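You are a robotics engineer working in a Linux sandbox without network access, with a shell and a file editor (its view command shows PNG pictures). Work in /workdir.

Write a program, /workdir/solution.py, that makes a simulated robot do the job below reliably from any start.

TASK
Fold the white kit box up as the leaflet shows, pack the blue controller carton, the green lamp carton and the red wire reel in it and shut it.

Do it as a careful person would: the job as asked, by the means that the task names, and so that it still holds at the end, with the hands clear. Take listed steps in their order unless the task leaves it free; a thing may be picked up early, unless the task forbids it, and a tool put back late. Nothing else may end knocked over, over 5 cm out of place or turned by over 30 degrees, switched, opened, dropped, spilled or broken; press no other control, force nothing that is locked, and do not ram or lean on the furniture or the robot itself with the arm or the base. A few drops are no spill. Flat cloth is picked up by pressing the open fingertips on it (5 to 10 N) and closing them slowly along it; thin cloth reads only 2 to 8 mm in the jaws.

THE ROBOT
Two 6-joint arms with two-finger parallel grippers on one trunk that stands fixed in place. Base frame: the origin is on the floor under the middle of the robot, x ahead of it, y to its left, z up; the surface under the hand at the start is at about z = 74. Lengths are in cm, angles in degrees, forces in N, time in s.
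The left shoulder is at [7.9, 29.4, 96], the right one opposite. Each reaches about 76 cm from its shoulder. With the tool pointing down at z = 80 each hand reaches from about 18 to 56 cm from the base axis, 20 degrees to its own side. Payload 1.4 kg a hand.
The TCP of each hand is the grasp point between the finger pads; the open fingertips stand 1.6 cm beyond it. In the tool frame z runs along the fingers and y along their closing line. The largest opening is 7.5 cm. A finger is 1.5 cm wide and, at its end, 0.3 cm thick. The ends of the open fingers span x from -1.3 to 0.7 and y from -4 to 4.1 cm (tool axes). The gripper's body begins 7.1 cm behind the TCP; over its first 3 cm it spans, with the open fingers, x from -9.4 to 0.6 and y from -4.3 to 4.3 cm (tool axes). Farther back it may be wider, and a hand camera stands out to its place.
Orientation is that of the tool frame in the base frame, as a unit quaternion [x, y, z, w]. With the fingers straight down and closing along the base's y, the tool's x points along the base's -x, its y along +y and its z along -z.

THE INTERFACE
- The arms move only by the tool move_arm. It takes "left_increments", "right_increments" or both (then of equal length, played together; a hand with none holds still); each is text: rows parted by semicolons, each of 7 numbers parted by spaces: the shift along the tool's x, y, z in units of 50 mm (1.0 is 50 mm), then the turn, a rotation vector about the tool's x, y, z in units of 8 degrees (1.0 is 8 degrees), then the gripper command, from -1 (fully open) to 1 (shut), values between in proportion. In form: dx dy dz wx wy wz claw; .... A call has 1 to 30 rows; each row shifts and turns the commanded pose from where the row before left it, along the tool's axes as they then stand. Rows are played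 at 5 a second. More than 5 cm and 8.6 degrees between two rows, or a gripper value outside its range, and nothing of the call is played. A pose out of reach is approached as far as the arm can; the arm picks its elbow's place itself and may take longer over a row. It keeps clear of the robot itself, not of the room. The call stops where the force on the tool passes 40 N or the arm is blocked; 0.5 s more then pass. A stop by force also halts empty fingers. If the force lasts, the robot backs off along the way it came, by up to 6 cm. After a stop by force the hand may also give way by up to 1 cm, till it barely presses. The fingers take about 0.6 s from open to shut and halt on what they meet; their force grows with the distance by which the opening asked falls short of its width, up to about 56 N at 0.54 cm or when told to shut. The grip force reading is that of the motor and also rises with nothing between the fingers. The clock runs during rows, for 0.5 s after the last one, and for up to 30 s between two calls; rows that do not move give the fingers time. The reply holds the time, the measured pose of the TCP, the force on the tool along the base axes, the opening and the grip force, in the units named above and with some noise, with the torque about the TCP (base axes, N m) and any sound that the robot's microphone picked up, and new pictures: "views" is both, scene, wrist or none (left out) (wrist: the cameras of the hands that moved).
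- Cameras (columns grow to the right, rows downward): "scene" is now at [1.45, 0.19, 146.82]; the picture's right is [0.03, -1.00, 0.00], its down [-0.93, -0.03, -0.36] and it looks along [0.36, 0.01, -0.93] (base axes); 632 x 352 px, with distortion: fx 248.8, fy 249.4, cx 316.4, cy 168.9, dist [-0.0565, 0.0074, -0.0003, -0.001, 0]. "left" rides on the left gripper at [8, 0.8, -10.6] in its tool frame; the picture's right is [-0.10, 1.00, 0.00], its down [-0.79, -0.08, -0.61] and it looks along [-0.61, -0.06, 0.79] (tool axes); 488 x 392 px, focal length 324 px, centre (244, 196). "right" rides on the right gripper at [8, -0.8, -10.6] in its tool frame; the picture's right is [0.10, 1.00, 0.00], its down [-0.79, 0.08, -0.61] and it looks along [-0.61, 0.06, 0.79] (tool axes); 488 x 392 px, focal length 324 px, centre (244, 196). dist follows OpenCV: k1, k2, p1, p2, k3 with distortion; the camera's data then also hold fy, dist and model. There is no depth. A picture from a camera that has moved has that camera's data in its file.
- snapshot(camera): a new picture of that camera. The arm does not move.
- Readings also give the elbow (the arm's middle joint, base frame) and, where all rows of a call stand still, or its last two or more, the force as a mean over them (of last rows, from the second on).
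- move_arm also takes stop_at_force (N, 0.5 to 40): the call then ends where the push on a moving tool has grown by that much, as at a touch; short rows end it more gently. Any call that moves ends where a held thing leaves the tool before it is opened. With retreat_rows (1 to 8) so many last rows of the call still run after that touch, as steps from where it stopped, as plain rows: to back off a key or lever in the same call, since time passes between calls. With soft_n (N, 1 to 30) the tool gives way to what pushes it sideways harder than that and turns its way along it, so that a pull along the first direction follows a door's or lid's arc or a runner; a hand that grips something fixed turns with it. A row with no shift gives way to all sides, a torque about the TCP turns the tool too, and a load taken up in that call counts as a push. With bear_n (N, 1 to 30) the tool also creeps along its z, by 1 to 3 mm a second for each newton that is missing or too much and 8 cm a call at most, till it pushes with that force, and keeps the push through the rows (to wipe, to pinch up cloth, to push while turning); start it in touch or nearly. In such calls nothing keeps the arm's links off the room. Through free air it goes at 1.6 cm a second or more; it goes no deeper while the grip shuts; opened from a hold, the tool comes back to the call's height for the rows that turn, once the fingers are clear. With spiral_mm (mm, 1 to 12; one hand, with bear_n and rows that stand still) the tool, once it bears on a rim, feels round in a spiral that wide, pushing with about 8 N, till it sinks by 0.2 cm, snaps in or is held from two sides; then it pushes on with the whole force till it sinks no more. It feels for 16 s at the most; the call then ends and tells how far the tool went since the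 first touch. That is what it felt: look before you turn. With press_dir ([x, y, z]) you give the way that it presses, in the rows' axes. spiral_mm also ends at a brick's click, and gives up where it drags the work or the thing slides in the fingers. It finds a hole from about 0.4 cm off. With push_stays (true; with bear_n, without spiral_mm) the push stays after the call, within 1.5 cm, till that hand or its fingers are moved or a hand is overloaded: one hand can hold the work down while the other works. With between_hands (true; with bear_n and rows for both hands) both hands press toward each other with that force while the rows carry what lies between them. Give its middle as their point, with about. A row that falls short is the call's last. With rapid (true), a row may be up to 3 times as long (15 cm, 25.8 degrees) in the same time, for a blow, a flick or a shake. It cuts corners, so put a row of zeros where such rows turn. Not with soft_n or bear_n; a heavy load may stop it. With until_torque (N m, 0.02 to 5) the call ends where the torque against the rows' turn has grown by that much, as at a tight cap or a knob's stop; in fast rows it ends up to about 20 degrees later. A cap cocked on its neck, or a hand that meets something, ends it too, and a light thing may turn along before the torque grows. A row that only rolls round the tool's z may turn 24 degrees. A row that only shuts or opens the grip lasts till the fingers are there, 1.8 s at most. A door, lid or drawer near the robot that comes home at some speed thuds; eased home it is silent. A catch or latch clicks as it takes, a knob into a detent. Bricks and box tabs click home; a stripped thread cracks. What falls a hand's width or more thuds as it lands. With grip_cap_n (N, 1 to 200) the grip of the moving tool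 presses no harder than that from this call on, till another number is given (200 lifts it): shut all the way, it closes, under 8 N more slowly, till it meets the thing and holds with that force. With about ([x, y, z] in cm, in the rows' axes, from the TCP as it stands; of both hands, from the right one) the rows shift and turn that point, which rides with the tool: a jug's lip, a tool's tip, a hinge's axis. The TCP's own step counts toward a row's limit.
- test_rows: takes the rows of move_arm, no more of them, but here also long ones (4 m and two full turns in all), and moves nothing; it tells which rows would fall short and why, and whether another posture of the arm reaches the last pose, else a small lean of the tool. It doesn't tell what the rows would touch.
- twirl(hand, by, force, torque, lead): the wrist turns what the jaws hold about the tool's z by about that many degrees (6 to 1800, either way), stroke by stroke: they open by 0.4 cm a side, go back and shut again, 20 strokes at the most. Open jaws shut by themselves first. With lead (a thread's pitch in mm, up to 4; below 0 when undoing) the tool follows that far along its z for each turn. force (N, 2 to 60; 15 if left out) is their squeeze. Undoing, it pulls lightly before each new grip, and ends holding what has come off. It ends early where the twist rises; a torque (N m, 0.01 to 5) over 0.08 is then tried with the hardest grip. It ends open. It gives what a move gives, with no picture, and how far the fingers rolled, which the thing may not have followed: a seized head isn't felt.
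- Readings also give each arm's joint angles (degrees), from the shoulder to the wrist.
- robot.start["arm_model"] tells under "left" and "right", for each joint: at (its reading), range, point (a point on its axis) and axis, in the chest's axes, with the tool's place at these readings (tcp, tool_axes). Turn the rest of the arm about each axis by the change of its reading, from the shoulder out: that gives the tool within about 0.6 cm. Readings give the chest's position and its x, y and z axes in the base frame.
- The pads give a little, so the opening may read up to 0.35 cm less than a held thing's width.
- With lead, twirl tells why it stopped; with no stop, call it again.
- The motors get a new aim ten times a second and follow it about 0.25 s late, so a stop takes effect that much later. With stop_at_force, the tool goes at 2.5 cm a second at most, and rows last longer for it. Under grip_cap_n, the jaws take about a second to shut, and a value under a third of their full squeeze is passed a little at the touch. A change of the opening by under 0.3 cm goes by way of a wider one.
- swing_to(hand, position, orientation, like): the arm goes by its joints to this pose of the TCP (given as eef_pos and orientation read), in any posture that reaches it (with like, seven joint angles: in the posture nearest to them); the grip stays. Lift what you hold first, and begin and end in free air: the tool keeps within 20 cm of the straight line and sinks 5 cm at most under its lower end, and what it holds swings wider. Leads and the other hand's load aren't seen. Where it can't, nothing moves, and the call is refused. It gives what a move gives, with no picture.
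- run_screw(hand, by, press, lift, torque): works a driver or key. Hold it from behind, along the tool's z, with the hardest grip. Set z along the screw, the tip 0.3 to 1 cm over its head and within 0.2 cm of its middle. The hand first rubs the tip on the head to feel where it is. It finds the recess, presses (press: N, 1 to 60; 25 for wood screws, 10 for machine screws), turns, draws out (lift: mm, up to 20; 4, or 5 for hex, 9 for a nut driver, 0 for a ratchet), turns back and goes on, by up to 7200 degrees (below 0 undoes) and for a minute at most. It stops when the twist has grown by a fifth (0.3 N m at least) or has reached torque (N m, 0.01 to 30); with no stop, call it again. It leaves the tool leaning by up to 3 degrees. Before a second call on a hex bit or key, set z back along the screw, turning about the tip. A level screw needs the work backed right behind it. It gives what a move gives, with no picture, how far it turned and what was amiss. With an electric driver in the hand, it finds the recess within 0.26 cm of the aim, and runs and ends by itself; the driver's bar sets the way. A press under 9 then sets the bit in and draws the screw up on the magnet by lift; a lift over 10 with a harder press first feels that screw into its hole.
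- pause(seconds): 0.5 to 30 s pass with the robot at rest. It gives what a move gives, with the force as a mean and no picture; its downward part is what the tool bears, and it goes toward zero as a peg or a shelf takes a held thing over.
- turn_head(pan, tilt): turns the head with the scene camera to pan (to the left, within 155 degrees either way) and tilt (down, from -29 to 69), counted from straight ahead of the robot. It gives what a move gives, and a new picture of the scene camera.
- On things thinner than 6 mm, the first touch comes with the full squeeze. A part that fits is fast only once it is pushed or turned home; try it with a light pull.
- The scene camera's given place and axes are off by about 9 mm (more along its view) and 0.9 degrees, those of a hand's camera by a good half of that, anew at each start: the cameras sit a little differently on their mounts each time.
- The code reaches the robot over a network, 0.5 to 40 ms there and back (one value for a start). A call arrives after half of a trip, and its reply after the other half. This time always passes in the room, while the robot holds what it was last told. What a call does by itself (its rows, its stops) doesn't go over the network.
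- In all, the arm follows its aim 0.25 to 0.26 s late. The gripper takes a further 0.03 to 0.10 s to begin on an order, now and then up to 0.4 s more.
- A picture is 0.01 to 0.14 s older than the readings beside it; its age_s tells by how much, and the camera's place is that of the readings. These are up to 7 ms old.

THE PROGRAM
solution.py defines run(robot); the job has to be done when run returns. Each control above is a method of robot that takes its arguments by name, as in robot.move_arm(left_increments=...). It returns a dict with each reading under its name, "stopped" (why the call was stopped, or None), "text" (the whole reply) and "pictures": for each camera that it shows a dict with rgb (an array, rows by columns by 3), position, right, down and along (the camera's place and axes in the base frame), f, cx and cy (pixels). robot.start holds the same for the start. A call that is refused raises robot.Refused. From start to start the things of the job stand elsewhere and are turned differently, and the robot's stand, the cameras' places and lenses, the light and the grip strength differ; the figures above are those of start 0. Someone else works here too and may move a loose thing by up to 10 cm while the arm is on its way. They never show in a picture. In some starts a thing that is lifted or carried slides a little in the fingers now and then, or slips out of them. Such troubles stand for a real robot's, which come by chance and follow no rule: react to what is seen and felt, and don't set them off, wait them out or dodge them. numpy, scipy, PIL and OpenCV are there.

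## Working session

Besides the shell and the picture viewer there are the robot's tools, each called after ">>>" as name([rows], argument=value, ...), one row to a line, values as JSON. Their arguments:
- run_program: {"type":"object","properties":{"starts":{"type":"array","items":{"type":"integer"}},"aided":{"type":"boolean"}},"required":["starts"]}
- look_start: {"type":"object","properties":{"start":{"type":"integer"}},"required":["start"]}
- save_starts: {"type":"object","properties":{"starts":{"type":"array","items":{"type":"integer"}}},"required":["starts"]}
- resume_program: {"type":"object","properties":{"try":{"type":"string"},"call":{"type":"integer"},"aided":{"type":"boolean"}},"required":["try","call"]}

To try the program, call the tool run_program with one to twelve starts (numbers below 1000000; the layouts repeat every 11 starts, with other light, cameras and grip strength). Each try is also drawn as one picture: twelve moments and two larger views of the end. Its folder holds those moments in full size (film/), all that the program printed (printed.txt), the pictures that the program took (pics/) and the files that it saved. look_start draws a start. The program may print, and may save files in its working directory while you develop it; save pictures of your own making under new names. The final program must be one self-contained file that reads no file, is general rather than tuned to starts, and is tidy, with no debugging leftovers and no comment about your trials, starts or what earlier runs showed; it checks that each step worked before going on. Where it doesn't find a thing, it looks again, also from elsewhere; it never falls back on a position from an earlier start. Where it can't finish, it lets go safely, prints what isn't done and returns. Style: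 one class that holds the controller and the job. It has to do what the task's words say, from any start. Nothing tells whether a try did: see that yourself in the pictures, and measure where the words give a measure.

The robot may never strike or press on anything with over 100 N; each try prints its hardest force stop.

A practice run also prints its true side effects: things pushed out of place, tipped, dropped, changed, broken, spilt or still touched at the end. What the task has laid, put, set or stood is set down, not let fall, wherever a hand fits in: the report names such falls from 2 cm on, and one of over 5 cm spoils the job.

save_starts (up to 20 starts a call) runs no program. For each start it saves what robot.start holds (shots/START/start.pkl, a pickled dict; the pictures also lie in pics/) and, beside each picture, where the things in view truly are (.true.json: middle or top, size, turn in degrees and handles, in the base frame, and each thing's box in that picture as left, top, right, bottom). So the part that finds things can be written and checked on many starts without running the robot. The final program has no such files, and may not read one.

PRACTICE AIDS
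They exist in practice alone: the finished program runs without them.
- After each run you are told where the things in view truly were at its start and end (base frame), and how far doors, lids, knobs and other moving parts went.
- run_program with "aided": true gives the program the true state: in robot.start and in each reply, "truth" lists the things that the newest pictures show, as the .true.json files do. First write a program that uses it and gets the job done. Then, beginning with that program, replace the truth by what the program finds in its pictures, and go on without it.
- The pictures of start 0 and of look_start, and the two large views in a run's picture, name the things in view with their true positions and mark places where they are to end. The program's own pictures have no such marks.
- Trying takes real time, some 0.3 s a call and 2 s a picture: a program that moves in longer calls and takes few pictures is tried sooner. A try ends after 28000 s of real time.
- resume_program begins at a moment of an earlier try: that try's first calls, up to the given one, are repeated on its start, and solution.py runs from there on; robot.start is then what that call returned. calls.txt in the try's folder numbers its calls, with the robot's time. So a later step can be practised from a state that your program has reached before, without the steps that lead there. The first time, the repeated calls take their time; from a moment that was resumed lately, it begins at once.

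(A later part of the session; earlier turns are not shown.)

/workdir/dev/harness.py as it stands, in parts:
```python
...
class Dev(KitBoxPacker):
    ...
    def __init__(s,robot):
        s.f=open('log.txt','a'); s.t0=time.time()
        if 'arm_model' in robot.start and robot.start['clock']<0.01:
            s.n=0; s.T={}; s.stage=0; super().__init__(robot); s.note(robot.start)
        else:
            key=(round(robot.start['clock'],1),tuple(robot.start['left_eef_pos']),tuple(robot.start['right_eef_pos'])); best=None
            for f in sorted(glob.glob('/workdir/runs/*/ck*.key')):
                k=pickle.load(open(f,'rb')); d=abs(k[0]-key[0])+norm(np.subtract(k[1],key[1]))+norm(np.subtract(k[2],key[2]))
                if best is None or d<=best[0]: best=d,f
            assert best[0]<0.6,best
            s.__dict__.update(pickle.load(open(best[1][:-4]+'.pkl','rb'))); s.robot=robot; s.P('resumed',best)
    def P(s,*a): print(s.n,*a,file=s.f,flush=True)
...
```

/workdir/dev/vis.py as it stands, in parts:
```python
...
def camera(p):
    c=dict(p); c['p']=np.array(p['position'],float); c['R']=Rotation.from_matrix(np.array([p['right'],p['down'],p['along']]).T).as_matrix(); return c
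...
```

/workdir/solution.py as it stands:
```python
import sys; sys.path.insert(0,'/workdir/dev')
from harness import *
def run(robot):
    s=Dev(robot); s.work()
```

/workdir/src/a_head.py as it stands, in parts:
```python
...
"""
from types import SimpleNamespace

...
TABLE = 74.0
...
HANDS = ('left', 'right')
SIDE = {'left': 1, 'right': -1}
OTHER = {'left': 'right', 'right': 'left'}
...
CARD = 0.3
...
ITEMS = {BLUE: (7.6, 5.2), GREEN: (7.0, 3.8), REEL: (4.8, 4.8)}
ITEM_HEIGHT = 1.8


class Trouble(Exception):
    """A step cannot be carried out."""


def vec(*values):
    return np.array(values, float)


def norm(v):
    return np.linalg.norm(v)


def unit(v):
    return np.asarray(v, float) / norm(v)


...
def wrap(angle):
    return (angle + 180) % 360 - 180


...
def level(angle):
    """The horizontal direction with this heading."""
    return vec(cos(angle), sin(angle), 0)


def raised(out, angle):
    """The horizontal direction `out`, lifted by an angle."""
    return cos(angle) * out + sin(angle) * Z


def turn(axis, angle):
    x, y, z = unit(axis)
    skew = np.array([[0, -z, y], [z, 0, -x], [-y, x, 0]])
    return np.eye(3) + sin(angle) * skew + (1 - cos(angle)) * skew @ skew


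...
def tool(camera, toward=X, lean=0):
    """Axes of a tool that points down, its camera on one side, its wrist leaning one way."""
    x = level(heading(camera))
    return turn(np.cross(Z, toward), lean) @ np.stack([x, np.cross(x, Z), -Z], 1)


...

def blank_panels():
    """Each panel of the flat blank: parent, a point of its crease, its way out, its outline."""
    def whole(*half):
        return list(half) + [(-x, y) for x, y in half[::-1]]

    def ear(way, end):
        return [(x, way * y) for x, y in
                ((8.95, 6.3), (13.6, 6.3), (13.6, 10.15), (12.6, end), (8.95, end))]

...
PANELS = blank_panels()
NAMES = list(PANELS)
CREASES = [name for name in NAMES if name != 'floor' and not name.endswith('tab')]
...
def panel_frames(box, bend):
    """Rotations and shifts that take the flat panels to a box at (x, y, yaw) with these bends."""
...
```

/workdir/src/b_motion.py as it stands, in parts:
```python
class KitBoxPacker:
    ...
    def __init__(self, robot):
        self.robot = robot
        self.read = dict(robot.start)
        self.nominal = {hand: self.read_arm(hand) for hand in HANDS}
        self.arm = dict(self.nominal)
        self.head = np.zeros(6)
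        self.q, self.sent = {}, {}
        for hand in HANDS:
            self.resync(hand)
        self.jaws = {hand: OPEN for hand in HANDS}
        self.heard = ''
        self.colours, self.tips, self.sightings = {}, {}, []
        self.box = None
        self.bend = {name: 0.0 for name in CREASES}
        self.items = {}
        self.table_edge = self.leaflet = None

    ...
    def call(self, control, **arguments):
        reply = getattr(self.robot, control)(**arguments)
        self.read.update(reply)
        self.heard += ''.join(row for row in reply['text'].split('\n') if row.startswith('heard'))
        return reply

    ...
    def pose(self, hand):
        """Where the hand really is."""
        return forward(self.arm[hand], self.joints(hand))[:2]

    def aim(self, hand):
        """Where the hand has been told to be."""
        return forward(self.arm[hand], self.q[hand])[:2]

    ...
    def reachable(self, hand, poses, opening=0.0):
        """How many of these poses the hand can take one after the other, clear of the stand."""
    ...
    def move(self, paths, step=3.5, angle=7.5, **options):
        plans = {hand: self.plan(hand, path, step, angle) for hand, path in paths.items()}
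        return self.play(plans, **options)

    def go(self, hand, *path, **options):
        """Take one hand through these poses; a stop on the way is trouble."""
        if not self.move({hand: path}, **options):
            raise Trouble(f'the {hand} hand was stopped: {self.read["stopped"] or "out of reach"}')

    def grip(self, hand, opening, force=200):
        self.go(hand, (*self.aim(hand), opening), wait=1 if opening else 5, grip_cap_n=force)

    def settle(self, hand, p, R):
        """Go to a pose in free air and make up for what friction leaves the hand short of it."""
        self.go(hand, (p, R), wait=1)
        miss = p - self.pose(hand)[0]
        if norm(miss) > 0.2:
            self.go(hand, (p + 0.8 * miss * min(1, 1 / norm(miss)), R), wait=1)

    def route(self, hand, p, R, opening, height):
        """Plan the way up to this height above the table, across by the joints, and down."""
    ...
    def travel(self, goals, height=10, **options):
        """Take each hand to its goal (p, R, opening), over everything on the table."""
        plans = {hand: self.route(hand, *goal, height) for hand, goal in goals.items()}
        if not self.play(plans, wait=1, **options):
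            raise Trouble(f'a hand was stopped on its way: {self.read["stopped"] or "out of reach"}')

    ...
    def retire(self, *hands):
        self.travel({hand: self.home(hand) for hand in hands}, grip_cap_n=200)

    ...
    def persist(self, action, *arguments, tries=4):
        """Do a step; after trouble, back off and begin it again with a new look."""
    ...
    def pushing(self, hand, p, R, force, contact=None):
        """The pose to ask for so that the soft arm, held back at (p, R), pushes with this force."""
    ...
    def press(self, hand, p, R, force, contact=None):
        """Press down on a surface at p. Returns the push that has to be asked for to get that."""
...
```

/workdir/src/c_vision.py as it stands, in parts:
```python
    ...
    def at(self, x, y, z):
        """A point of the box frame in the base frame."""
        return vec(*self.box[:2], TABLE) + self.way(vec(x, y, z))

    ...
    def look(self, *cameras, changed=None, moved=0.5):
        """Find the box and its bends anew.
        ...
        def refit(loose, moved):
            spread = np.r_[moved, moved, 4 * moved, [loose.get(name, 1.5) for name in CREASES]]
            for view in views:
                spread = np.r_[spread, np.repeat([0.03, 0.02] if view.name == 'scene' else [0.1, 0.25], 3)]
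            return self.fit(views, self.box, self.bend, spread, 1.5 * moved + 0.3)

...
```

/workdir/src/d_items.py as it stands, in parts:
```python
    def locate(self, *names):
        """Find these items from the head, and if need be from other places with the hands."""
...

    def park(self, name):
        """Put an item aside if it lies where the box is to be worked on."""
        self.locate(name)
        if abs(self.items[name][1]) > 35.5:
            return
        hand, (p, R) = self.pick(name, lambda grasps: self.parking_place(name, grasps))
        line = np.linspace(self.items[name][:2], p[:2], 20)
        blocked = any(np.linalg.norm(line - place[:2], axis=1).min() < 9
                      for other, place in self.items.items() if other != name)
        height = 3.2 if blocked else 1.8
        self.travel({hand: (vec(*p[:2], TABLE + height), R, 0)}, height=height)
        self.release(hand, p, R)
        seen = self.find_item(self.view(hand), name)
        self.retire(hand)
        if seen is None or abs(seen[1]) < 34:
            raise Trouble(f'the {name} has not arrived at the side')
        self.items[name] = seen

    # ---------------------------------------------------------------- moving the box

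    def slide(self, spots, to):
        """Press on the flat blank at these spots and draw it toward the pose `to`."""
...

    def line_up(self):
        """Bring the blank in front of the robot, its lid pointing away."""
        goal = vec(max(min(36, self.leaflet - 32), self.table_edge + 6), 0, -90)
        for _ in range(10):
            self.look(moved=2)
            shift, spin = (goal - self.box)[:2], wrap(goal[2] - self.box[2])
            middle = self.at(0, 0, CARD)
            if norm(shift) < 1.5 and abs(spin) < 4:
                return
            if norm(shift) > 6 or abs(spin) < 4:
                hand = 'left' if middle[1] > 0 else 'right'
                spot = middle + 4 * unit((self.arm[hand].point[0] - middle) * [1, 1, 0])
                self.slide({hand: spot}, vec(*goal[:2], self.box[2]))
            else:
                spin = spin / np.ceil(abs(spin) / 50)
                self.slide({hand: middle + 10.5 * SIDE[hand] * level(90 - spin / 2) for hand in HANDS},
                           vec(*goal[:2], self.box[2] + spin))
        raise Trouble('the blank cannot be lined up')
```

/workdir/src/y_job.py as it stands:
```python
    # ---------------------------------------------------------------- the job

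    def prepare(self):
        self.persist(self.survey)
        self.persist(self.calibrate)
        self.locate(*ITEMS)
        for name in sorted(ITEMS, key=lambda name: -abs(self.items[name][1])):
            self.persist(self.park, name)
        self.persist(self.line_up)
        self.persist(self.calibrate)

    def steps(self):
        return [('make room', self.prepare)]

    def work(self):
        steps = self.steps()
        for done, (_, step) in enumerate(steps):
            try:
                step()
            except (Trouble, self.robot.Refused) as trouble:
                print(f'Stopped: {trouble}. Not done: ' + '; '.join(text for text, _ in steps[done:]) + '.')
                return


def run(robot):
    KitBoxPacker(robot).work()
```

```bash
cd /workdir && for r in 026 027 028 029 030; do echo "=== $r"; cat runs/${r}_*/solution.py | tail -n +4 | cut -c1-300; cat runs/${r}_*/log.txt | sed 's/LS=.*FW=/FW=/' | cut -c1-130 | head -40; done
```

```text
=== 026
    s=M(robot); s.load('025',223); s.n=224; s.show=['LS','RS','LF','RF','FW','WT','IW']; s.look()
    s.hold('right',s.at(0,1.5,0.3),lean=25,F=24)
    s.front('left'); s.roll('left')
232 hold r [0.1 1.6 0.2] [ 6.  3. 25.] w0.0 box 38.2 2.9 74.1 y-176 t0 LS=92 RS=83 LF=75 RF=73 IW=14
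dz -0.09999999999999998 0.3172633300706593
242 under l [  0.3 -16.6   0.4] [-1. -5.  0.] w0.0 box 38.2 2.9 74.1 y-176 t0 LS=92 RS=83 LF=75 RF=73 IW=14
243 up 20 l [  0.2 -15.7   2.8] [ 1. -3. -2.] w0.0 box 38.2 2.9 74.1 y-176 t0 FW=3 WT=9 IW=28
244 up 40 l [  0.2 -14.    5.4] [ 0. -2. -2.] w0.0 box 38.2 2.9 74.2 y-176 t1 FW=14 WT=13 IW=35
245 up 60 l [  0.2 -11.7   7.5] [-0. -3. -1.] w0.0 box 38.2 2.9 74.1 y-176 t0 FW=37 WT=12 IW=34
246 up 80 l [ 0.1 -8.4  9. ] [ 3. -4.  2.] w0.0 box 38.2 2.9 74.1 y-176 t0 FW=65 WT=8 IW=28
247 up 100 l [ 0.  -5.4  9. ] [ 2. -2.  1.] w0.0 box 38.2 2.9 74.1 y-176 t0 FW=86 WT=8 IW=26
249 open l [ 0.3 -7.8  7.8] [-3.  0.  1.] w6.0 box 38.2 2.9 74.1 y-176 t0 FW=90 WT=9 IW=29
250 90 l [ 0.4 -6.3  5.8] [-0. -9. 12.] w5.9 box 38.2 2.9 74.1 y-176 t0 FW=90 WT=6 IW=76
251 110 l [ 0.4 -5.5  5.2] [-0. -9. 21.] w5.0 box 38.2 2.9 74.1 y-176 t0 FW=91 WT=9 IW=85
252 130 l [ 0.6 -5.2  4.7] [-2. -7. 29.] w3.9 box 38.2 2.9 74.1 y-176 t0 FW=91 WT=10 IW=92
253 150 l [ 0.8 -5.3  4. ] [-2. -3. 29.] w3.2 box 38.2 2.9 74.1 y-176 t0 FW=90 WT=8 IW=105
254 166 l [ 0.8 -5.5  3.6] [-1. -1. 32.] w3.0 box 38.2 2.9 74.1 y-176 t0 FW=90 WT=10 IW=110
255 180 l [ 0.7 -5.7  3.3] [-1. -0. 31.] w2.8 box 38.2 2.9 74.1 y-176 t0 FW=90 WT=15 IW=114
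258 shut l [ 0.6 -5.7  2.9] [-2. -2. 25.] w2.3 box 38.2 2.9 74.1 y-176 t0 FW=90 WT=30 IW=117
   ! 259 left hand out of reach, approached as far as the arm can: row 1 (row 1: the arm can't take that pose from this posture; s
259 open l [ 0.4 -5.6  3.3] [-4.  0.  3.] w2.3 box 38.3 2.9 74.1 y-176 t0 FW=89 WT=29 IW=119
260 up l [-0.5 -6.6  8.9] [ 1. -0. -2.] w2.5 box 38.3 2.9 74.1 y-176 t0 FW=51 WT=16 IW=68
=== 027
    s=M(robot); s.load('024',122); s.n=123; s.show=['FW','WT','IW']; s.look(); h='left'
    u=-s.RB[:,1]
    s.pinch('left',s.at(0,-12.45,0),u,4.9)
    s.go(h,(s.at(0,-22,8),tool(-X,u,30))); s.look()
    s.hold('right',s.at(0,-7.5,0.3),lean=35,F=26)
    hinge=s.at(0,-11.75,0); L=5.55; r=4; v=np.cross(Z,u); cam=-v if v[0]>0 else v
    def arc(a,r=r): return hinge+r*cos(a)*u+(0.15+r*sin(a))*Z,tool(cam,u,np.interp(a,[0,40,70,130,180],[42,38,30,25,25]))
    out=hinge+(L+2)*u
    s.go(h,(out+6*Z,arc(0)[1])); s.grip(h,0); s.go(h,(out+1.2*Z,arc(0)[1]),hold=2); s.settle(h); dz=s.touch(h,out+0.2*Z,arc(0)[1],0.9)
    s.go(h,(out+(dz+0.75)*Z,arc(0)[1]),(hinge+(L-1.1)*u+(dz+0.75)*Z,arc(0)[1]),step=0.7); s.rep('under',h)
    for a in range(15,136,15):
        s.go(h,arc(a,np.interp(a,[0,45,135],[4.5,4,3.7])),step=0.7); s.rep('a %d'%a,h); s.P([s.T[k]['now'] for k in s.show],s.RB.T@s.read['left_torque'])
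    s.call('pause',seconds=2); s.rep('pause',h); s.call('snapshot',camera='left')
    for a in range(120,29,-15):
        s.go(h,arc(a,3.8),step=0.7); s.rep('a %d'%a,h)
132 press l [  0.4 -15.2  -0.1] [-2. -2. 27.] w6.4 box 37.5 3.4 74.2 y-176 t0 
133 pinch l [  0.4 -14.7  -0.2] [-3. -4. 27.] w5.3 box 37.4 3.6 74.2 y-176 t0 
143 rolled l [  0.3 -14.5   1.7] [-0.  1. 20.] w4.4 box 37.4 3.6 74.2 y-176 t0 WT=5 IW=36
145 free l [  0.4 -15.3   5.6] [-2.  1. -1.] w6.4 box 37.3 3.3 74.2 y-176 t0 IW=14
153 hold r [ 0.2 -7.5  0.2] [ 3.  5. 24.] w0.0 box 37.4 3.4 74.1 y-176 t0 IW=14
163 under l [  0.3 -16.8   0.4] [ -2. -11.   6.] w0.0 box 37.5 3.5 74.1 y-176 t0 IW=14
164 a 15 l [  0.3 -16.8   0.6] [-1. -8.  0.] w0.0 box 37.5 3.5 74.1 y-176 t0 IW=15
[0.0, -0.0, 15.2] [ 0.    0.06 -0.02]
165 a 30 l [  0.3 -16.5   1.5] [-1. -9.  1.] w0.0 box 37.5 3.5 74.1 y-176 t0 WT=4 IW=24
[-0.0, 4.0, 23.5] [ 0.03  0.06 -0.04]
166 a 45 l [  0.3 -15.9   2.3] [ -1. -11.   2.] w0.0 box 37.5 3.5 74.1 y-176 t0 WT=8 IW=31
[-0.0, 7.9, 30.9] [ 0.   0.  -0.1]
167 a 60 l [  0.3 -14.1   3.4] [-0. -4.  0.] w0.0 box 37.5 3.5 74.1 y-176 t0 FW=4 WT=13 IW=48
[3.5, 12.8, 48.4] [ 0.06  0.03 -0.08]
168 a 75 l [  0.3 -13.4   3.6] [-0. -4. -0.] w0.0 box 37.5 3.5 74.1 y-176 t0 FW=5 WT=12 IW=56
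[5.2, 12.5, 56.2] [-0.02  0.01 -0.04]
169 a 90 l [  0.4 -12.7   3.5] [ 1. -6. -2.] w0.0 box 37.5 3.5 74.1 y-176 t0 FW=9 WT=12 IW=63
[9.2, 12.1, 63.2] [-0.02  0.02 -0.06]
170 a 105 l [  0.4 -11.9   3.5] [ 3. -8.  1.] w0.0 box 37.5 3.5 74.1 y-176 t0 FW=10 WT=13 IW=81
[9.7, 12.8, 80.9] [-0.02 -0.04 -0.05]
171 a 120 l [  0.4 -11.    3.3] [ 3. -6.  2.] w0.0 box 37.5 3.5 74.1 y-176 t0 FW=10 WT=13 IW=107
[10.3, 12.8, 106.8] [-0.   -0.01 -0.04]
172 a 135 l [ 0.5 -9.8  2.8] [ 2. -4.  2.] w0.0 box 37.5 3.5 74.1 y-176 t0 FW=4 WT=10 IW=132
[3.8, 10.1, 131.5] [-0.04  0.   -0.05]
173 pause l [ 0.5 -9.8  2.8] [ 1. -3.  2.] w0.0 box 37.5 3.5 74.1 y-176 t0 FW=4 WT=10 IW=132
175 a 120 l [  0.2 -10.1   3.3] [-2. -1. -1.] w0.0 box 37.5 3.5 74.1 y-176 t0 FW=2 WT=7 IW=126
176 a 105 l [  0.1 -10.9   3.7] [-3. -0. -0.] w0.0 box 37.5 3.5 74.1 y-176 t0 WT=6 IW=113
177 a 90 l [ -0.  -11.9   3.9] [-2.  1.  0.] w0.0 box 37.5 3.5 74.1 y-176 t0 WT=5 IW=101
178 a 75 l [ -0.  -12.8   3.8] [-3.  0. -1.] w0.0 box 37.5 3.5 74.1 y-176 t0 WT=3 IW=87
179 a 60 l [ -0.1 -13.6   3.6] [1. 0. 2.] w0.0 box 37.5 3.5 74.1 y-176 t0 WT=2 IW=77
180 a 45 l [ -0.1 -14.4   3. ] [1. 0. 2.] w0.0 box 37.5 3.5 74.1 y-176 t0 IW=73
181 a 30 l [ -0.1 -14.9   2.2] [0. 0. 1.] w0.0 box 37.5 3.5 74.1 y-176 t0 IW=73
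=== 028
    s=M(robot); s.load('025',201); s.n=202; s.show=['LS','RS','LF','RF','FW','WT','IW']; s.look(); h='left'
    u=-s.RB[:,1]
    s.pinch('left',s.at(0,-11.55,0),u,5.8,cap=15)
    s.go(h,(s.at(0,-22,8),tool(-X,u,30))); s.look()
    s.hold('right',s.at(0,2.5,0.3),lean=25,F=24)
    s.front('left')
210 press l [  0.3 -14.8  -0.1] [-1.  3. 27.] w7.2 box 37.7 3.2 74.1 y-176 t0 LS=86 RS=83 LF=75
211 pinch l [  0.4 -14.5  -0.1] [-2. -4. 28.] w6.4 box 37.7 3.5 74.1 y-176 t0 LS=86 RS=83 LF=75
221 rolled l [  0.6 -14.3   1.8] [ 0. -3. 22.] w4.0 box 38.0 3.2 74.1 y-174 t0 LS=92 RS=83 LF=84 WT=6 IW=37
223 free l [  0.3 -15.    5.7] [-2.  2. -1.] w7.3 box 38.6 2.0 74.1 y-175 t0 LS=89 RS=83 LF=75 IW=15
231 hold r [0.1 2.4 0.5] [ 6.  4. 25.] w0.0 box 38.7 2.0 74.2 y-175 t0 LS=92 RS=83 LF=75 IW=15
dz -0.09999999999999998 0.33481304955626
241 under l [  0.3 -16.6   0.5] [-2. -6. -0.] w0.0 box 38.7 2.0 74.2 y-175 t0 LS=92 RS=83 LF=75 IW=15
242 up 20 l [  0.3 -15.7   2.9] [ 1. -4. -2.] w0.0 box 38.7 2.0 74.3 y-175 t1 LS=92 RS=83 LF=75 WT=8 IW=29
243 up 40 l [  0.2 -14.    5.5] [-0. -5. -1.] w0.0 box 38.7 2.0 74.5 y-175 t3 FW=6 WT=14 IW=41
244 up 60 l [  0.2 -11.9   7.4] [-1. -3. -4.] w0.0 box 38.7 1.9 74.8 y-175 t6 FW=11 WT=15 IW=60
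245 up 80 l [-0.3 -8.   9.1] [ 3. -1.  0.] w0.0 box 38.7 2.0 74.2 y-175 t0 LS=92 RS=83 LF=75 IW=34
246 up 100 l [-0.2 -5.   9.2] [ 3. -2.  0.] w0.0 box 38.7 2.0 74.2 y-175 t0 LS=92 RS=83 LF=75 IW=34
=== 029
    s=M(robot); s.load('026',258); s.show=['LS','RS','LF','RF','FW','WT','IW']; h='left'
    p,R=s.aim['right']; s.go('right',(p+2*Z,R),(p+8*Z+4*s.RB[:,1],R)); s.rep('holder off',h)
    for cap in (30,38,46,200):
        s.grip(h,0,cap); s.rep('cap %d %.0f'%(cap,s.read['left_grasp_force']),h)
    s.call('pause',seconds=2); s.rep('pause',h)
    s.call('snapshot',camera='left'); s.call('snapshot',camera='right')
    s.grip(h,2.5); s.rep('open',h); s.go(h,s.up(h,83),views='both'); s.rep('up',h)
259 holder off l [ 0.4 -6.1  2.4] [ 0. -2. 15.] w1.1 box 38.2 2.9 74.1 y-176 t0 FW=90 WT=50 IW=123
260 cap 30 26 l [ 0.4 -6.3  2.3] [ 2. -2. 13.] w0.8 box 38.2 2.9 74.2 y-176 t0 FW=90 WT=58 IW=121
261 cap 38 34 l [ 0.4 -6.3  2.3] [-1. -2. 13.] w0.8 box 38.2 2.9 74.2 y-175 t0 FW=90 WT=59 IW=120
262 cap 46 56 l [ 0.4 -6.3  2.3] [-0. -1. 15.] w0.8 box 38.2 2.9 74.2 y-175 t0 FW=90 WT=59 IW=120
263 cap 200 56 l [ 0.4 -6.3  2.3] [ 0. -1. 14.] w0.8 box 38.3 2.9 74.2 y-175 t0 FW=90 WT=59 IW=120
264 pause l [ 0.4 -6.3  2.3] [-1. -1. 14.] w0.8 box 38.3 2.9 74.2 y-175 t0 FW=90 WT=59 IW=120
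267 open l [ 0.4 -6.2  2.5] [ 0. -0.  0.] w2.5 box 38.2 3.5 74.1 y-175 t0 FW=88 WT=47 IW=107
268 up l [-0.1 -6.3  8.9] [ 0. -1.  0.] w2.5 box 38.7 4.3 78.3 y-174 t11 FW=86 WT=39 IW=101
=== 030
    s=M(robot); s.load('026',247); s.show=['LS','RS','LF','RF','FW','WT','IW']; h='left'
    u=-s.RB[:,1]; H=s.at(0,-6.65,0.15)
    s.go(h,*[(H+8.8*(cos(a)*u+sin(a)*Z),tool(-X,u,l)) for a,l in ((85,20),(70,25),(55,30),(42,35))],(H+12*(cos(42)*u+sin(42)*Z),tool(-X,u,35)),step=1); s.rep('let go',h)
    if robot.dry is True: s.T['FW']['now']=46
    s.form(h); s.roll2(h)
248 let go l [ -0.2 -15.6   7.9] [-0.  0. -2.] w0.0 box 38.2 2.9 74.1 y-176 t0 FW=40 IW=17
251 in l [ 0.7 -9.9  3.3] [ 0. -1.  1.] w3.0 box 38.2 2.9 74.1 y-176 t0 FW=40 IW=17
252 gripped l [ 0.6 -9.7  3.5] [-2. -3.  4.] w0.2 box 38.2 2.9 74.1 y-176 t0 FW=44 WT=2 IW=4
253 form l [ 0.6 -9.4  3.7] [ 2. -1.  6.] w0.2 box 38.3 2.9 74.1 y-176 t0 FW=50 WT=2 IW=4
254 form l [ 0.7 -9.   3.9] [-1. -3. 11.] w0.3 box 38.3 2.9 74.1 y-176 t0 FW=57 WT=2 IW=4
255 form l [ 0.7 -8.7  4. ] [-1. -2. 13.] w0.3 box 38.3 2.9 74.1 y-176 t0 FW=63 WT=4 IW=4
256 form l [ 0.8 -8.3  4.1] [-2. -2. 25.] w0.3 box 38.3 2.9 74.1 y-176 t0 FW=69 WT=5 IW=4
257 form l [ 1.1 -8.   3.9] [-3.  1. 30.] w0.3 box 38.3 2.9 74.1 y-176 t0 FW=76 WT=6 IW=3
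258 form l [ 1.1 -7.8  3.7] [-3.  2. 34.] w0.3 box 38.3 2.9 74.1 y-176 t0 FW=83 WT=7 IW=3
259 form l [ 1.1 -7.8  3.7] [-2.  3. 35.] w0.3 box 38.3 2.9 74.1 y-176 t0 FW=83 WT=8 IW=3
263 formed l [ 0.4 -8.5 11.1] [ 2. -1. -1.] w3.0 box 38.3 2.9 74.1 y-175 t0 FW=44 IW=14
266 raise 45 l [ -0.1 -12.1   6.2] [ 1.  0. -2.] w5.5 box 38.3 2.9 74.1 y-175 t0 FW=39 IW=14
267 raise 60 l [-0.1 -9.5  6.8] [ 3. -2.  0.] w5.5 box 38.3 2.9 74.1 y-175 t0 FW=46 IW=14
268 raise 75 l [ 0.  -7.3  6.3] [ 3. -3.  2.] w5.5 box 38.3 2.9 74.1 y-175 t0 FW=57 WT=2 IW=15
269 raise 90 l [ 0.3 -5.7  5.1] [ 3. -4.  1.] w5.5 box 38.3 2.9 74.1 y-175 t0 FW=69 WT=2 IW=14
270 110 l [ 0.1 -5.2  3.9] [ 3. -4.  1.] w4.6 box 38.3 2.9 74.1 y-175 t0 FW=78 IW=14
271 130 l [ 0.1 -5.2  3.1] [ 2. -4.  3.] w3.7 box 38.3 2.9 74.1 y-175 t0 FW=84 IW=14
272 150 l [ 0.1 -5.7  2.8] [ 1. -3. 13.] w2.8 box 38.3 2.9 74.1 y-175 t0 FW=85 WT=3 IW=17
273 166 l [ 0.1 -6.5  2.6] [-0. -2. 23.] w2.0 box 38.3 2.9 74.1 y-175 t0 FW=82 WT=6 IW=20
274 180 l [ 0.1 -7.3  2.5] [ 3. -4. 28.] w1.0 box 38.3 2.9 74.1 y-175 t0 FW=78 WT=9 IW=20
275 shut l [ 0.1 -7.4  2.5] [ 1. -3. 28.] w0.9 box 38.3 2.9 74.1 y-175 t0 FW=79 WT=9 IW=20
277 open l [ 0.1 -8.   2.1] [ 1. -6. 16.] w2.5 box 38.3 2.9 74.1 y-175 t0 FW=63 WT=13 IW=33
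```

```bash
cd /workdir && for r in 031 032 034 ; do echo "=== $r"; cat runs/${r}_*/log.txt | sed 's/LF=.*FW=/FW=/' | cut -c1-150 | head -34; done
```

```text
=== 031
252 gripped l [ 0.7 -9.7  3.4] [ 1. -1.  2.] w0.3 box 38.3 2.9 74.1 y-176 t0 LS=87 RS=76 FW=45 IW=4
253 form 30 43 l [  0.7 -10.    3. ] [ 2. -2.  9.] w0.3 box 38.3 2.9 74.1 y-176 t0 LS=87 RS=76 FW=41 WT=3 IW=4
254 form 22 43 l [  0.8 -10.2   2.6] [ 1. -6. 16.] w0.3 box 38.3 2.9 74.1 y-176 t0 LS=87 RS=76 FW=36 WT=8 IW=5
255 form 15 40 l [  0.8 -10.4   2.3] [ 0. -8. 17.] w0.4 box 38.3 2.9 74.1 y-176 t0 LS=87 RS=76 FW=32 WT=13 IW=8
256 form 13 28 l [  0.9 -10.7   1.8] [-0. -7. 17.] w0.7 box 38.3 2.9 74.1 y-176 t0 LS=87 RS=76 FW=25 WT=32 IW=11
257 form 12 15 l [  0.9 -11.    1.2] [ 1. -4. 13.] w0.9 box 38.3 2.9 74.1 y-176 t0 LS=87 RS=76 FW=16 WT=57 IW=11
258 form 11 2 l [  0.9 -11.1   1.1] [ 1. -2. 12.] w1.0 box 38.3 2.9 74.1 y-176 t0 LS=87 RS=76 FW=14 WT=76 IW=10
259 form 10 -10 l [  1.  -11.6   0.8] [ 2. -3.  4.] w0.3 box 38.3 2.9 74.1 y-176 t0 LS=87 RS=76 FW=5 WT=82 IW=17
260 form l [  1.  -11.6   0.8] [ 2. -4.  5.] w0.3 box 38.3 2.9 74.1 y-176 t0 LS=87 RS=76 FW=5 WT=82 IW=17
264 formed l [ 0.6 -8.7 11.1] [-0. -1. -1.] w3.0 box 38.3 2.9 74.1 y-176 t0 LS=85 RS=76 FW=29 WT=45 IW=16
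267 raise 45 l [  0.1 -12.3   6.1] [-2. -1. -2.] w5.5 box 38.3 2.9 74.1 y-176 t0 LS=85 RS=76 FW=44 WT=49 IW=16
268 raise 60 l [ 0.2 -9.8  6.7] [ 3. -3. -0.] w5.5 box 38.3 2.9 74.1 y-176 t0 LS=85 RS=73 FW=59 WT=56 IW=17
269 raise 75 l [ 0.3 -7.4  6.3] [ 3. -3.  2.] w5.5 box 38.3 2.9 74.1 y-176 t0 LS=85 RS=74 FW=74 WT=62 IW=20
270 raise 90 l [ 0.3 -5.5  5.4] [ 3. -4.  6.] w5.5 box 38.3 2.9 74.1 y-176 t0 LS=85 RS=80 FW=91 WT=62 IW=20
271 110 l [ 0.3 -4.6  4.2] [ 2. -2.  7.] w4.6 box 38.3 2.9 74.1 y-176 t0 LS=86 RS=88 FW=91 WT=65 IW=40
272 130 l [ 0.4 -4.8  3.1] [ 2. -2.  5.] w3.7 box 38.3 2.9 74.1 y-176 t0 LS=89 RS=89 FW=90 WT=89 IW=38
273 150 l [ 0.4 -5.3  2.3] [ 3. -3.  5.] w2.9 box 38.3 2.9 74.1 y-176 t0 LS=90 RS=90 FW=90 WT=98 IW=49
274 166 l [ 0.4 -5.7  2.1] [ 2. -2. 14.] w2.1 box 38.3 2.9 74.1 y-176 t0 LS=90 RS=90 FW=90 WT=96 IW=62
275 180 l [ 0.4 -5.9  2.1] [-3. -1. 18.] w1.9 box 38.3 2.9 74.1 y-176 t0 LS=90 RS=89 FW=89 WT=89 IW=74
276 shut l [ 0.4 -5.9  2.1] [-2. -0. 18.] w1.9 box 38.3 2.9 74.1 y-176 t0 LS=90 RS=89 FW=90 WT=86 IW=76
278 open l [ 0.4 -5.6  2.4] [ 2. -1.  0.] w2.5 box 38.3 2.9 74.1 y-176 t0 LS=90 RS=89 FW=88 WT=86 IW=68
=== 032
277 up l [ 0.4 -5.8  2.1] [ 2. -2. 11.] w1.8 box 38.3 2.9 74.1 y-176 t0 LS=90 RS=89 FW=90 WT=85 IW=78
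278 up l [ 0.4 -5.8  2.2] [ 2. -3.  3.] w1.8 box 38.3 2.9 74.1 y-176 t0 LS=90 RS=89 FW=90 WT=84 IW=80
279 up l [ 0.3 -6.   2.3] [ 3. -3. -1.] w1.4 box 38.3 2.9 74.1 y-176 t0 LS=90 RS=89 FW=90 WT=73 IW=97
280 cap 40 34 l [ 0.4 -6.3  2.4] [ 4. -3. -1.] w0.9 box 38.3 2.9 74.1 y-176 t0 LS=90 RS=88 FW=90 WT=71 IW=109
281 cap 200 56 l [ 0.3 -6.3  2.4] [ 3. -2.  1.] w0.8 box 38.3 2.9 74.1 y-176 t0 LS=90 RS=88 FW=90 WT=71 IW=109
284 open l [ 0.2 -6.2  2.3] [ 0. -1. -0.] w2.4 box 38.3 2.9 74.1 y-176 t0 LS=90 RS=88 FW=90 WT=70 IW=109
285 open l [ 0.2 -6.2  2.3] [ 2. -2.  1.] w4.0 box 38.3 2.9 74.1 y-176 t0 LS=90 RS=88 FW=90 WT=70 IW=109
=== 034
282 holder off [ 0.3  -6.3   2.37] [ 0.01  0.01 -1.  ] [ 2. -2.  1.] 0.85 [90.3, 88.4, 89.8, 89.8, 90.3, 70.8, 109.4]
284 lean -4 [ 0.1  -5.48  2.46] [ 0.   -0.03 -1.  ] [ 1. -1.  4.] 0.89 [90.3, 88.4, 89.8, 89.8, 90.5, 71.4, 108.7]
285 lean -8 [-0.02 -5.23  2.57] [ 0.   -0.08 -1.  ] [ 1. -3.  7.] 0.96 [90.4, 88.5, 89.8, 89.8, 90.5, 74.2, 106.0]
   ! 286 heard: click, click
286 lean -12 [-0.07 -5.23  2.63] [ 0.   -0.15 -0.99] [ 1. -4.  8.] 1.15 [90.4, 88.7, 89.8, 89.8, 90.5, 79.7, 100.7]
287 lean 0 [ 0.18 -6.22  2.27] [-0.  0. -1.] [ 0. -0.  1.] 0.93 [90.4, 88.8, 89.8, 89.8, 90.3, 79.7, 100.7]
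288 lean 5 [ 0.17 -6.31  2.29] [ 0.    0.09 -1.  ] [-2.  2.  3.] 0.89 [90.4, 88.8, 89.8, 89.8, 89.6, 79.7, 100.7]
289 lean 0 [ 0.11 -5.99  2.32] [-0.    0.03 -1.  ] [ 4. -2.  1.] 0.89 [90.4, 88.8, 89.8, 89.8, 89.8, 79.7, 100.7]
291 down -0.5 [ 0.12 -6.14  2.15] [-0.    0.02 -1.  ] [-2.  0. 10.] 0.93 [90.4, 88.8, 89.8, 89.8, 89.8, 79.7, 100.7]
292 down -1.0 [ 0.12 -6.2   2.01] [-0.    0.02 -1.  ] [-0. -1. 14.] 0.93 [90.4, 88.8, 89.8, 89.8, 89.8, 79.7, 100.7]
293 down -1.5 [ 0.18 -6.16  1.59] [ 0.    0.02 -1.  ] [-0. -0. 15.] 0.93 [90.4, 88.8, 89.8, 89.8, 89.8, 79.7, 100.7]
294 down -2.0 [ 0.19 -6.19  1.05] [ 0.    0.02 -1.  ] [-1. -0. 14.] 0.93 [90.4, 88.8, 89.8, 89.8, 89.9, 79.7, 100.7]
297 wait [ 0.19 -6.09  1.2 ] [ 0.    0.02 -1.  ] [-0. -1.  1.] 1.63 [90.4, 88.8, 89.8, 89.8, 89.5, 79.3, 99.8]
298 wait [ 0.19 -6.09  1.2 ] [ 0.    0.02 -1.  ] [-0.  1. -0.] 1.63 [90.4, 88.8, 89.8, 89.8, 89.5, 79.3, 99.8]
299 wait [ 0.19 -6.1   1.19] [ 0.    0.02 -1.  ] [ 1. -1.  0.] 1.63 [90.4, 88.8, 89.8, 89.8, 89.5, 79.3, 99.8]
300 wait [ 0.19 -6.1   1.19] [ 0.01  0.02 -1.  ] [-1. -1.  0.] 1.63 [90.4, 88.8, 89.8, 89.8, 89.5, 79.3, 99.8]
301 wait [ 0.2  -6.1   1.18] [ 0.01  0.02 -1.  ] [0. 0. 1.] 1.63 [90.4, 88.8, 89.8, 89.8, 89.5, 79.3, 99.8]
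302 wait [ 0.2  -6.1   1.18] [ 0.01  0.02 -1.  ] [ 0. -1.  1.] 1.63 [90.4, 88.8, 89.8, 89.8, 89.5, 79.3, 99.8]
```

```bash
cd /workdir && cat > src/e_fold.py <<'EOF'
    def carry_path(self, goal):
        """The hand and the poses that take the box, held by an upright side, farthest toward goal."""
        change = vec(*(goal - self.box)[:2], wrap(goal[2] - self.box[2]))
        sides = [side for side in HANDS if self.bend[side + ' side'] > 70]
        best = 0, None, None
        for lean, hand, side, way in product((0, 15, -15, 25, -25), HANDS, sides, (1, -1)):
            path = []
            for part in np.linspace(0, 1, 11):
                x, y, yaw = self.box + part * change
                axes, spot = turn(Z, yaw), vec(-8.65 * SIDE[side], 1.5 * way - 0.05 * lean, 2.7)
                path.append((vec(x, y, TABLE) + axes @ spot, tool(way * axes[:, 1], axes[:, 1], lean)))
            count = self.reachable(hand, path, 3)
            if count > best[0]:
                count = min(count, self.reachable(hand, [(p + 6 * Z, R) for p, R in path], 3))
                best = max(best, (count, hand, path[:count]), key=lambda option: option[0])
            if best[0] == len(path):
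                break
        if best[0] < 2:
            raise Trouble('the box is out of reach')
        return best[1], best[2], self.box + change * (best[0] - 1) / 10

    def carry(self, goal):
        """Take the box by a side and draw it over the table toward a pose."""
        hand, path, _ = self.carry_path(goal)
        self.approach(hand, path[0][0] + 5.5 * Z, path[0][1], 4)
        again, path, end = self.carry_path(goal)
        if again != hand:
            return self.retire(hand)
        self.travel({hand: (path[0][0] + 3.6 * Z, path[0][1], 4)}, height=6)
        self.go(hand, path[0], stop_at_force=12)
        self.grip(hand, 0, 20)
        self.go(hand, *path, step=1.5, angle=5, wait=2)
        self.box = end
        self.grip(hand, 3)
        self.go(hand, (path[-1][0] + 4 * Z, path[-1][1]), step=1.5)
        self.retire(hand)
        self.look(moved=1.5)

    def station(self, goal, slack=2.0):
        """Have the box at this pose, with the items out of its way."""
        self.look()
        for _ in range(12):
            if norm((goal - self.box)[:2]) < slack and abs(wrap(goal[2] - self.box[2])) < 3 * slack:
                return
            for name in sorted(self.loose, key=lambda name: -abs(self.items[name][1])):
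                self.park(name)
            upright = max(self.bend['left side'], self.bend['right side']) > 70
            (self.carry if upright else self.line_up)(goal)
        raise Trouble('the box cannot be brought into place')

    # ---------------------------------------------------------------- folding

    def approach(self, hand, p, R, opening, height=9):
        """Hover at a pose over the box and make sure from there that it still is where it was."""
        before = self.box
        self.travel({hand: (p, R, opening)}, height, grip_cap_n=200)
        self.look(hand, 'scene')
        if norm((self.box - before)[:2]) > 1.5 or abs(wrap(self.box[2] - before[2])) > 6:
            raise Trouble('the box has moved')

    def hold(self, hand, spot, force, lean):
        """Hold the box down at a spot of its frame with the shut fingers."""
        R = tool(-X, SIDE[hand] * Y, lean)
        self.approach(hand, self.at(*spot[:2], max(7, spot[2] + 4)) - 2 * R[:, 2], R, 0)
        p = self.at(*spot)
        self.settle(hand, p + 1.2 * Z, R)
        return self.press(hand, p, R, force)

    def lift_off(self, hand):
        """Take a hand that has been holding the box down off it and aside."""
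        p, R = self.pose(hand)
        self.go(hand, (p + Z, R), step=0.5)
        self.go(hand, (p + 4 * Z - 3 * R[:, 2], R), step=2)
        self.retire(hand)

    def crease(self, name):
        """Where a panel lying on the table is hinged, its way out, and the way along for the camera."""
        out = self.way(PANELS[name][2])
        along = np.cross(Z, out)
        return self.at(*FOLDS[name].hinge, CARD / 2), out, along if along[0] < 0 else -along

    def follow(self, hand, *steps):
        """Push along a path of (p, R, force), making up for the give of the soft arm."""
        for p, R, force in steps:
            goal = p + FLEX * force * [1, 1, 0]
            for _ in range(4):
                self.go(hand, self.pushing(hand, goal + self.lead[hand], R, force), step=0.7, angle=4)
                miss = (goal - self.pose(hand)[0]) * [1, 1, 0]
                self.lead[hand] = self.lead[hand] + 0.8 * miss * min(1, 2 / norm(miss))
                if norm(self.lead[hand]) > 6:
                    raise Trouble(f'the {hand} hand is held back')
                if norm(miss) < 0.7:
                    break

    def pinch(self, hand, name):
        """Break a crease: one fingertip presses beside it while the other lifts the panel's edge."""
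        length = FOLDS[name].length

        def astride(inner, width, lean):
            R = tool(along, out, lean)
            return inner + width / 2 * raised(out, -lean), R

        hinge, out, along = self.crease(name)
        wide = length + 1.5
        self.approach(hand, *astride(hinge - 0.7 * out + 7 * Z, wide, 0), wide)
        hinge, out, along = self.crease(name)
        hinge = hinge + CARD / 2 * Z
        inner = hinge - 0.7 * out
        self.settle(hand, *astride(inner + 1.3 * Z, wide, 4))
        push = -self.press(hand, *astride(inner, wide, 4), 27, inner) * Z
        holding = self.move({hand: [(*self.pushing(hand, *astride(inner, length + 0.6, 4), push, inner), 0)]},
                            wait=6, grip_cap_n=17)
        lean = 4
        while holding and lean > -35 and self.width(hand) > length - 1.5:
            lean -= 4.4
            width = self.width(hand)
            inner = hinge - max(0, width + 0.15 - length) * out
            holding = self.move({hand: [self.pushing(hand, *astride(inner, width, lean), push, inner)]}, angle=1.5)
        self.call('pause', seconds=2)
        self.go(hand, (*astride(hinge - 0.4 * out + 0.9 * Z, wide, lean), wide), step=0.7, wait=2)
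        self.go(hand, (hinge + length / 2 * out + 7 * Z, tool(along)))
        self.look(hand, 'scene', changed={name: (0, 33)}, moved=1)

    def slip_under(self, hand, name, depth):
        """Slide the shut fingers along the table under a panel's raised edge."""
        hinge, out, along = self.crease(name)
        R, start = tool(along, out, 42), hinge + (FOLDS[name].length + 1.5) * out + 0.25 * Z
        self.travel({hand: (start + 1.5 * Z, R, 0)}, height=8)
        fix = self.settle(hand, start, R)
        self.go(hand, (start + fix[2] * Z - (1.5 + depth) * out, R), step=0.7)

    def overbend(self, hand, name, peak):
        """Push a panel round its crease to the peak angle and let it spring back."""
        hinge, out, along = self.crease(name)
        length, rest = FOLDS[name].length, self.bend[name]

        def arc(angle, radius=3.0):
            normal = raised(out, angle + 90)
            R = tool(along, out, np.interp(angle, [0, 40, 70, 130], [42, 38, 25, 10]))
            p = hinge + radius * raised(out, angle) - 0.3 * normal * (angle > 30)
            return p, R, CREASE_MOMENT / radius * normal

        self.slip_under(hand, name, 0.9)
        first = max(40, rest + 15)
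        self.go(hand, arc(20, length - 1.1)[:2], *[arc(angle)[:2] for angle in np.arange(40, first, 15)], step=0.7)
        self.follow(hand, *[arc(angle) for angle in np.linspace(first, peak, int((peak - first) / 20) + 2)])
        self.call('pause', seconds=3)
        back = min(70, rest_after(peak) - 10)
        R = arc(back)[1]
        self.go(hand, *[arc(angle)[:2] for angle in np.linspace(peak, back, 6)],
                (hinge + 4 * out + 4 * Z, R), step=0.9, angle=5)
        self.go(hand, (hinge + 4 * out + 9 * Z, tool(along, out, 15)))

    def fold_up(self, hand, name):
        """Fold a panel up from the table so that it stays at its angle."""
        fold, holder = FOLDS[name], OTHER[hand]
        peak = fold.peak
        for _ in range(7):
            if self.bend[name] >= fold.enough:
                return self.retire(hand)
            if self.bend[name] < 10:
                self.pinch(hand, name)
                continue
            self.retire(hand)
            self.hold(holder, (*fold.hold, CARD), 26, 26)
            self.overbend(hand, name, peak)
            self.lift_off(holder)
            self.look(hand, 'scene', changed={name: (0, 111)}, moved=1)
            if self.bend[name] > 40:
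                peak = min(175, peak + max(0, fold.enough + 3 - self.bend[name]) / 0.667)
        raise Trouble(f'the {name} does not stay up')

    def fold_side(self, hand):
        self.station(self.facing_away(), 4 if hand == 'right' else 2)
        self.fold_up(hand, hand + ' side')

    def turn_ear(self, hand, name, peak):
        """Take an ear from above and swing it inward round its upright crease."""
        _, crease, out, outline = PANELS[name]

        def held(angle, way):
            axes, origin = (part[NAMES.index(name)] for part in panel_frames(self.box, {**self.bend, name: angle}))
            spot = np.sign(outline[0][0]) * 11.4 * X + crease + (3.3 if way < 0 else 4.6) * out
            return origin + axes @ spot, tool(way * axes @ out)

        angles = np.linspace(self.bend[name], peak, 18)
        count, way = max((self.reachable(hand, [held(angle, way) for angle in angles]), -way) for way in (1, -1))
        way = -way
        if count < 6:
            raise Trouble(f'the {name} is out of reach')
        p, R = held(angles[0], way)
        self.travel({hand: (p + 4.5 * Z, R, 3.5)}, height=8)
        self.settle(hand, p + 3 * Z, R)
        self.go(hand, (p, R), stop_at_force=12)
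        self.grip(hand, 0, 45)
        self.go(hand, *[held(angle, way) for angle in angles[:count]])
        self.call('pause', seconds=1.5)
        self.bend[name] = rest_after(angles[count - 1] - 3)
        self.go(hand, *[held(angle, way) for angle in np.linspace(angles[count - 1], self.bend[name], 6)])
        self.grip(hand, 2.2)
        p, R = self.aim(hand)
        self.go(hand, (p + 3 * Z, R), (p + 7 * Z, R), step=1.5)
        self.look(hand, 'scene', changed={name: (-9, 111)})

    def fold_ears(self, end):
        """Fold in the two ears at one end while the other hand holds the other end down."""
        self.station(LID_TO_RIGHT)
        hand, spot = ('left', (0, 11, CARD)) if end == 'front' else ('right', (0, -11, CARD))
        self.hold(OTHER[hand], spot, 18, 30)
        for name in (f'left {end} ear', f'right {end} ear'):
            peak = 160
            for _ in range(4):
                if self.bend[name] < 84:
                    self.turn_ear(hand, name, peak)
                    peak += 4 * (self.bend[name] > 70)
            if self.bend[name] < 81:
                raise Trouble(f'the {name} does not stay in')
        self.retire(hand)
        self.lift_off(OTHER[hand])

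EOF
python3 - <<'EOF'
import re
def sub(path, old, new, count=1):
    s=open(path).read(); assert old in s, (path, old); open(path,'w').write(s.replace(old,new,count))
sub('src/a_head.py','from types import','from itertools import product\nfrom types import')
sub('src/a_head.py',"""ITEM_HEIGHT = 1.8
""","""ITEM_HEIGHT = 1.8

FLEX = 0.08  # cm / N that the fingertips give way sideways beyond what the joints tell
CREASE_MOMENT = 18.0  # N cm
LID_TO_RIGHT = np.array([37.0, 3.0, -180.0])

# The panels that are lifted from the table: the middle of the crease, the panel's length, where
# the box is held meanwhile, the angle to bend it to and the least angle that it has to keep.
Fold = namedtuple('Fold', 'hinge length hold peak enough')
FOLDS = {'left side': Fold((-8.65, 0), 5.15, (1.5, 0), 162, 84),
         'right side': Fold((8.65, 0), 5.15, (-1.5, 0), 162, 84),
         'inner wall': Fold((0, -12.45), 4.85, None, None, None),
         'flap': Fold((0, 24), 4.2, (0, 15.5), 103, 50),
         'left wing': Fold((-8.25, 19.2), 4.25, (1, 18), 166, 84),
         'right wing': Fold((8.25, 19.2), 4.25, (-1, 18), 166, 84)}
""")
sub('src/a_head.py','from itertools','from collections import namedtuple\nfrom itertools')
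sub('src/a_head.py','def blank_panels():','''def rest_after(peak):
    """The angle that a crease springs back to."""
    return max(0.0, 0.667 * (peak - 17.7))


def blank_panels():''')
sub('src/b_motion.py',"""        self.heard = ''
""","""        self.lead = {hand: np.zeros(3) for hand in HANDS}
        self.heard = ''
""")
sub('src/b_motion.py',"        self.items = {}\n","        self.items, self.loose = {}, set(ITEMS)\n")
sub('src/b_motion.py','''        """Go to a pose in free air and make up for what friction leaves the hand short of it."""
        self.go(hand, (p, R), wait=1)
        miss = p - self.pose(hand)[0]
        if norm(miss) > 0.2:
            self.go(hand, (p + 0.8 * miss * min(1, 1 / norm(miss)), R), wait=1)
''','''        """Go to a pose in free air, making up for friction. Returns what had to be added for that."""
        self.go(hand, (p, R), wait=1)
        miss = p - self.pose(hand)[0]
        fix = 0.8 * miss * min(1, 1 / norm(miss)) * (norm(miss) > 0.2)
        if fix.any():
            self.go(hand, (p + fix, R), wait=1)
        return fix
''')
sub('src/b_motion.py',"""        plans = {hand: self.route(hand, *goal, height) for hand, goal in goals.items()}
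""","""        plans = {hand: self.route(hand, *goal, height) for hand, goal in goals.items()}
        self.lead.update({hand: np.zeros(3) for hand in goals})
""")
sub('src/c_vision.py',"[loose.get(name, 1.5) for name in CREASES]]","[loose.get(name, 2.0 * (self.bend[name] != 0)) for name in CREASES]]")
s=open('src/d_items.py').read()
i=s.index('    def line_up(self):')
s=s[:i]+'''    def facing_away(self):
        return vec(max(min(36, self.leaflet - 32), self.table_edge + 6), 0, -90)

    def line_up(self, goal):
        """Slide the flat blank one stroke toward a pose: with one hand to shift it, with two to turn it."""
        shift, spin = (goal - self.box)[:2], wrap(goal[2] - self.box[2])
        middle = self.at(0, 0, CARD)
        if norm(shift) > 6 or abs(spin) < 5:
            hand = 'left' if middle[1] > 0 else 'right'
            spot = middle + 4 * unit((self.arm[hand].point[0] - middle) * [1, 1, 0])
            self.slide({hand: spot}, vec(*goal[:2], self.box[2]))
        else:
            spin = spin / np.ceil(abs(spin) / 50)
            self.slide({hand: middle + 10.5 * SIDE[hand] * level(90 - spin / 2) for hand in HANDS},
                       vec(*goal[:2], self.box[2] + spin))
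        self.look(moved=2)

'''
open('src/d_items.py','w').write(s)
sub('src/y_job.py',"""        self.locate(*ITEMS)
        for name in sorted(ITEMS, key=lambda name: -abs(self.items[name][1])):
            self.persist(self.park, name)
        self.persist(self.line_up)
""","""        self.locate(*ITEMS)
        self.persist(self.clear_table)
        self.persist(self.station, self.facing_away())
""")
sub('src/y_job.py',"""        return [('make room', self.prepare)]
""","""        return [('make room', self.prepare),
                ('fold the left side', lambda: self.persist(self.fold_side, 'left')),
                ('fold the right side', lambda: self.persist(self.fold_side, 'right')),
                ('fold the front ears', lambda: self.persist(self.fold_ears, 'front')),
                ('fold the back ears', lambda: self.persist(self.fold_ears, 'back'))]
""")
sub('src/e_fold.py',"""            for name in sorted(self.loose, key=lambda name: -abs(self.items[name][1])):
                self.park(name)
""","""            self.clear_table()
""")
sub('src/d_items.py',"""    def park(self, name):
        \"\"\"Put an item aside if it lies where the box is to be worked on.\"\"\"
        self.locate(name)
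        if abs(self.items[name][1]) > 35.5:
            return
""","""    def park(self, name):
""")
sub('src/d_items.py',"""    # ---------------------------------------------------------------- moving the box
""","""    def clear_table(self):
        \"\"\"Put aside all items that lie where the box is to be worked on.\"\"\"
        for _ in range(len(self.loose) + 3):
            self.locate(*self.loose)
            near = [name for name in self.loose if abs(self.items[name][1]) < 34]
            if not near:
                return
            self.park(max(near, key=lambda name: abs(self.items[name][1])))
        raise Trouble('the table cannot be cleared')

    # ---------------------------------------------------------------- moving the box
""")
sub('dev/harness.py',"s.robot=robot; s.P('resumed',best)","s.robot=robot; s.P('resumed',best); s.__dict__.setdefault('lead',{h:np.zeros(3) for h in HANDS}); s.__dict__.setdefault('loose',set(ITEMS))")
EOF
python3 dev/build.py && cat > solution.py <<'EOF'
import sys; sys.path.insert(0,'/workdir/dev')
from harness import *
def run(robot):
    s=Dev(robot); s.verbose=True; s.strict=True; s.watch=['left side','right side']; s.until=3; s.work()
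EOF
python3 -c "import sys; sys.path.insert(0,'dev'); import harness"
```

```text
(no output)
```

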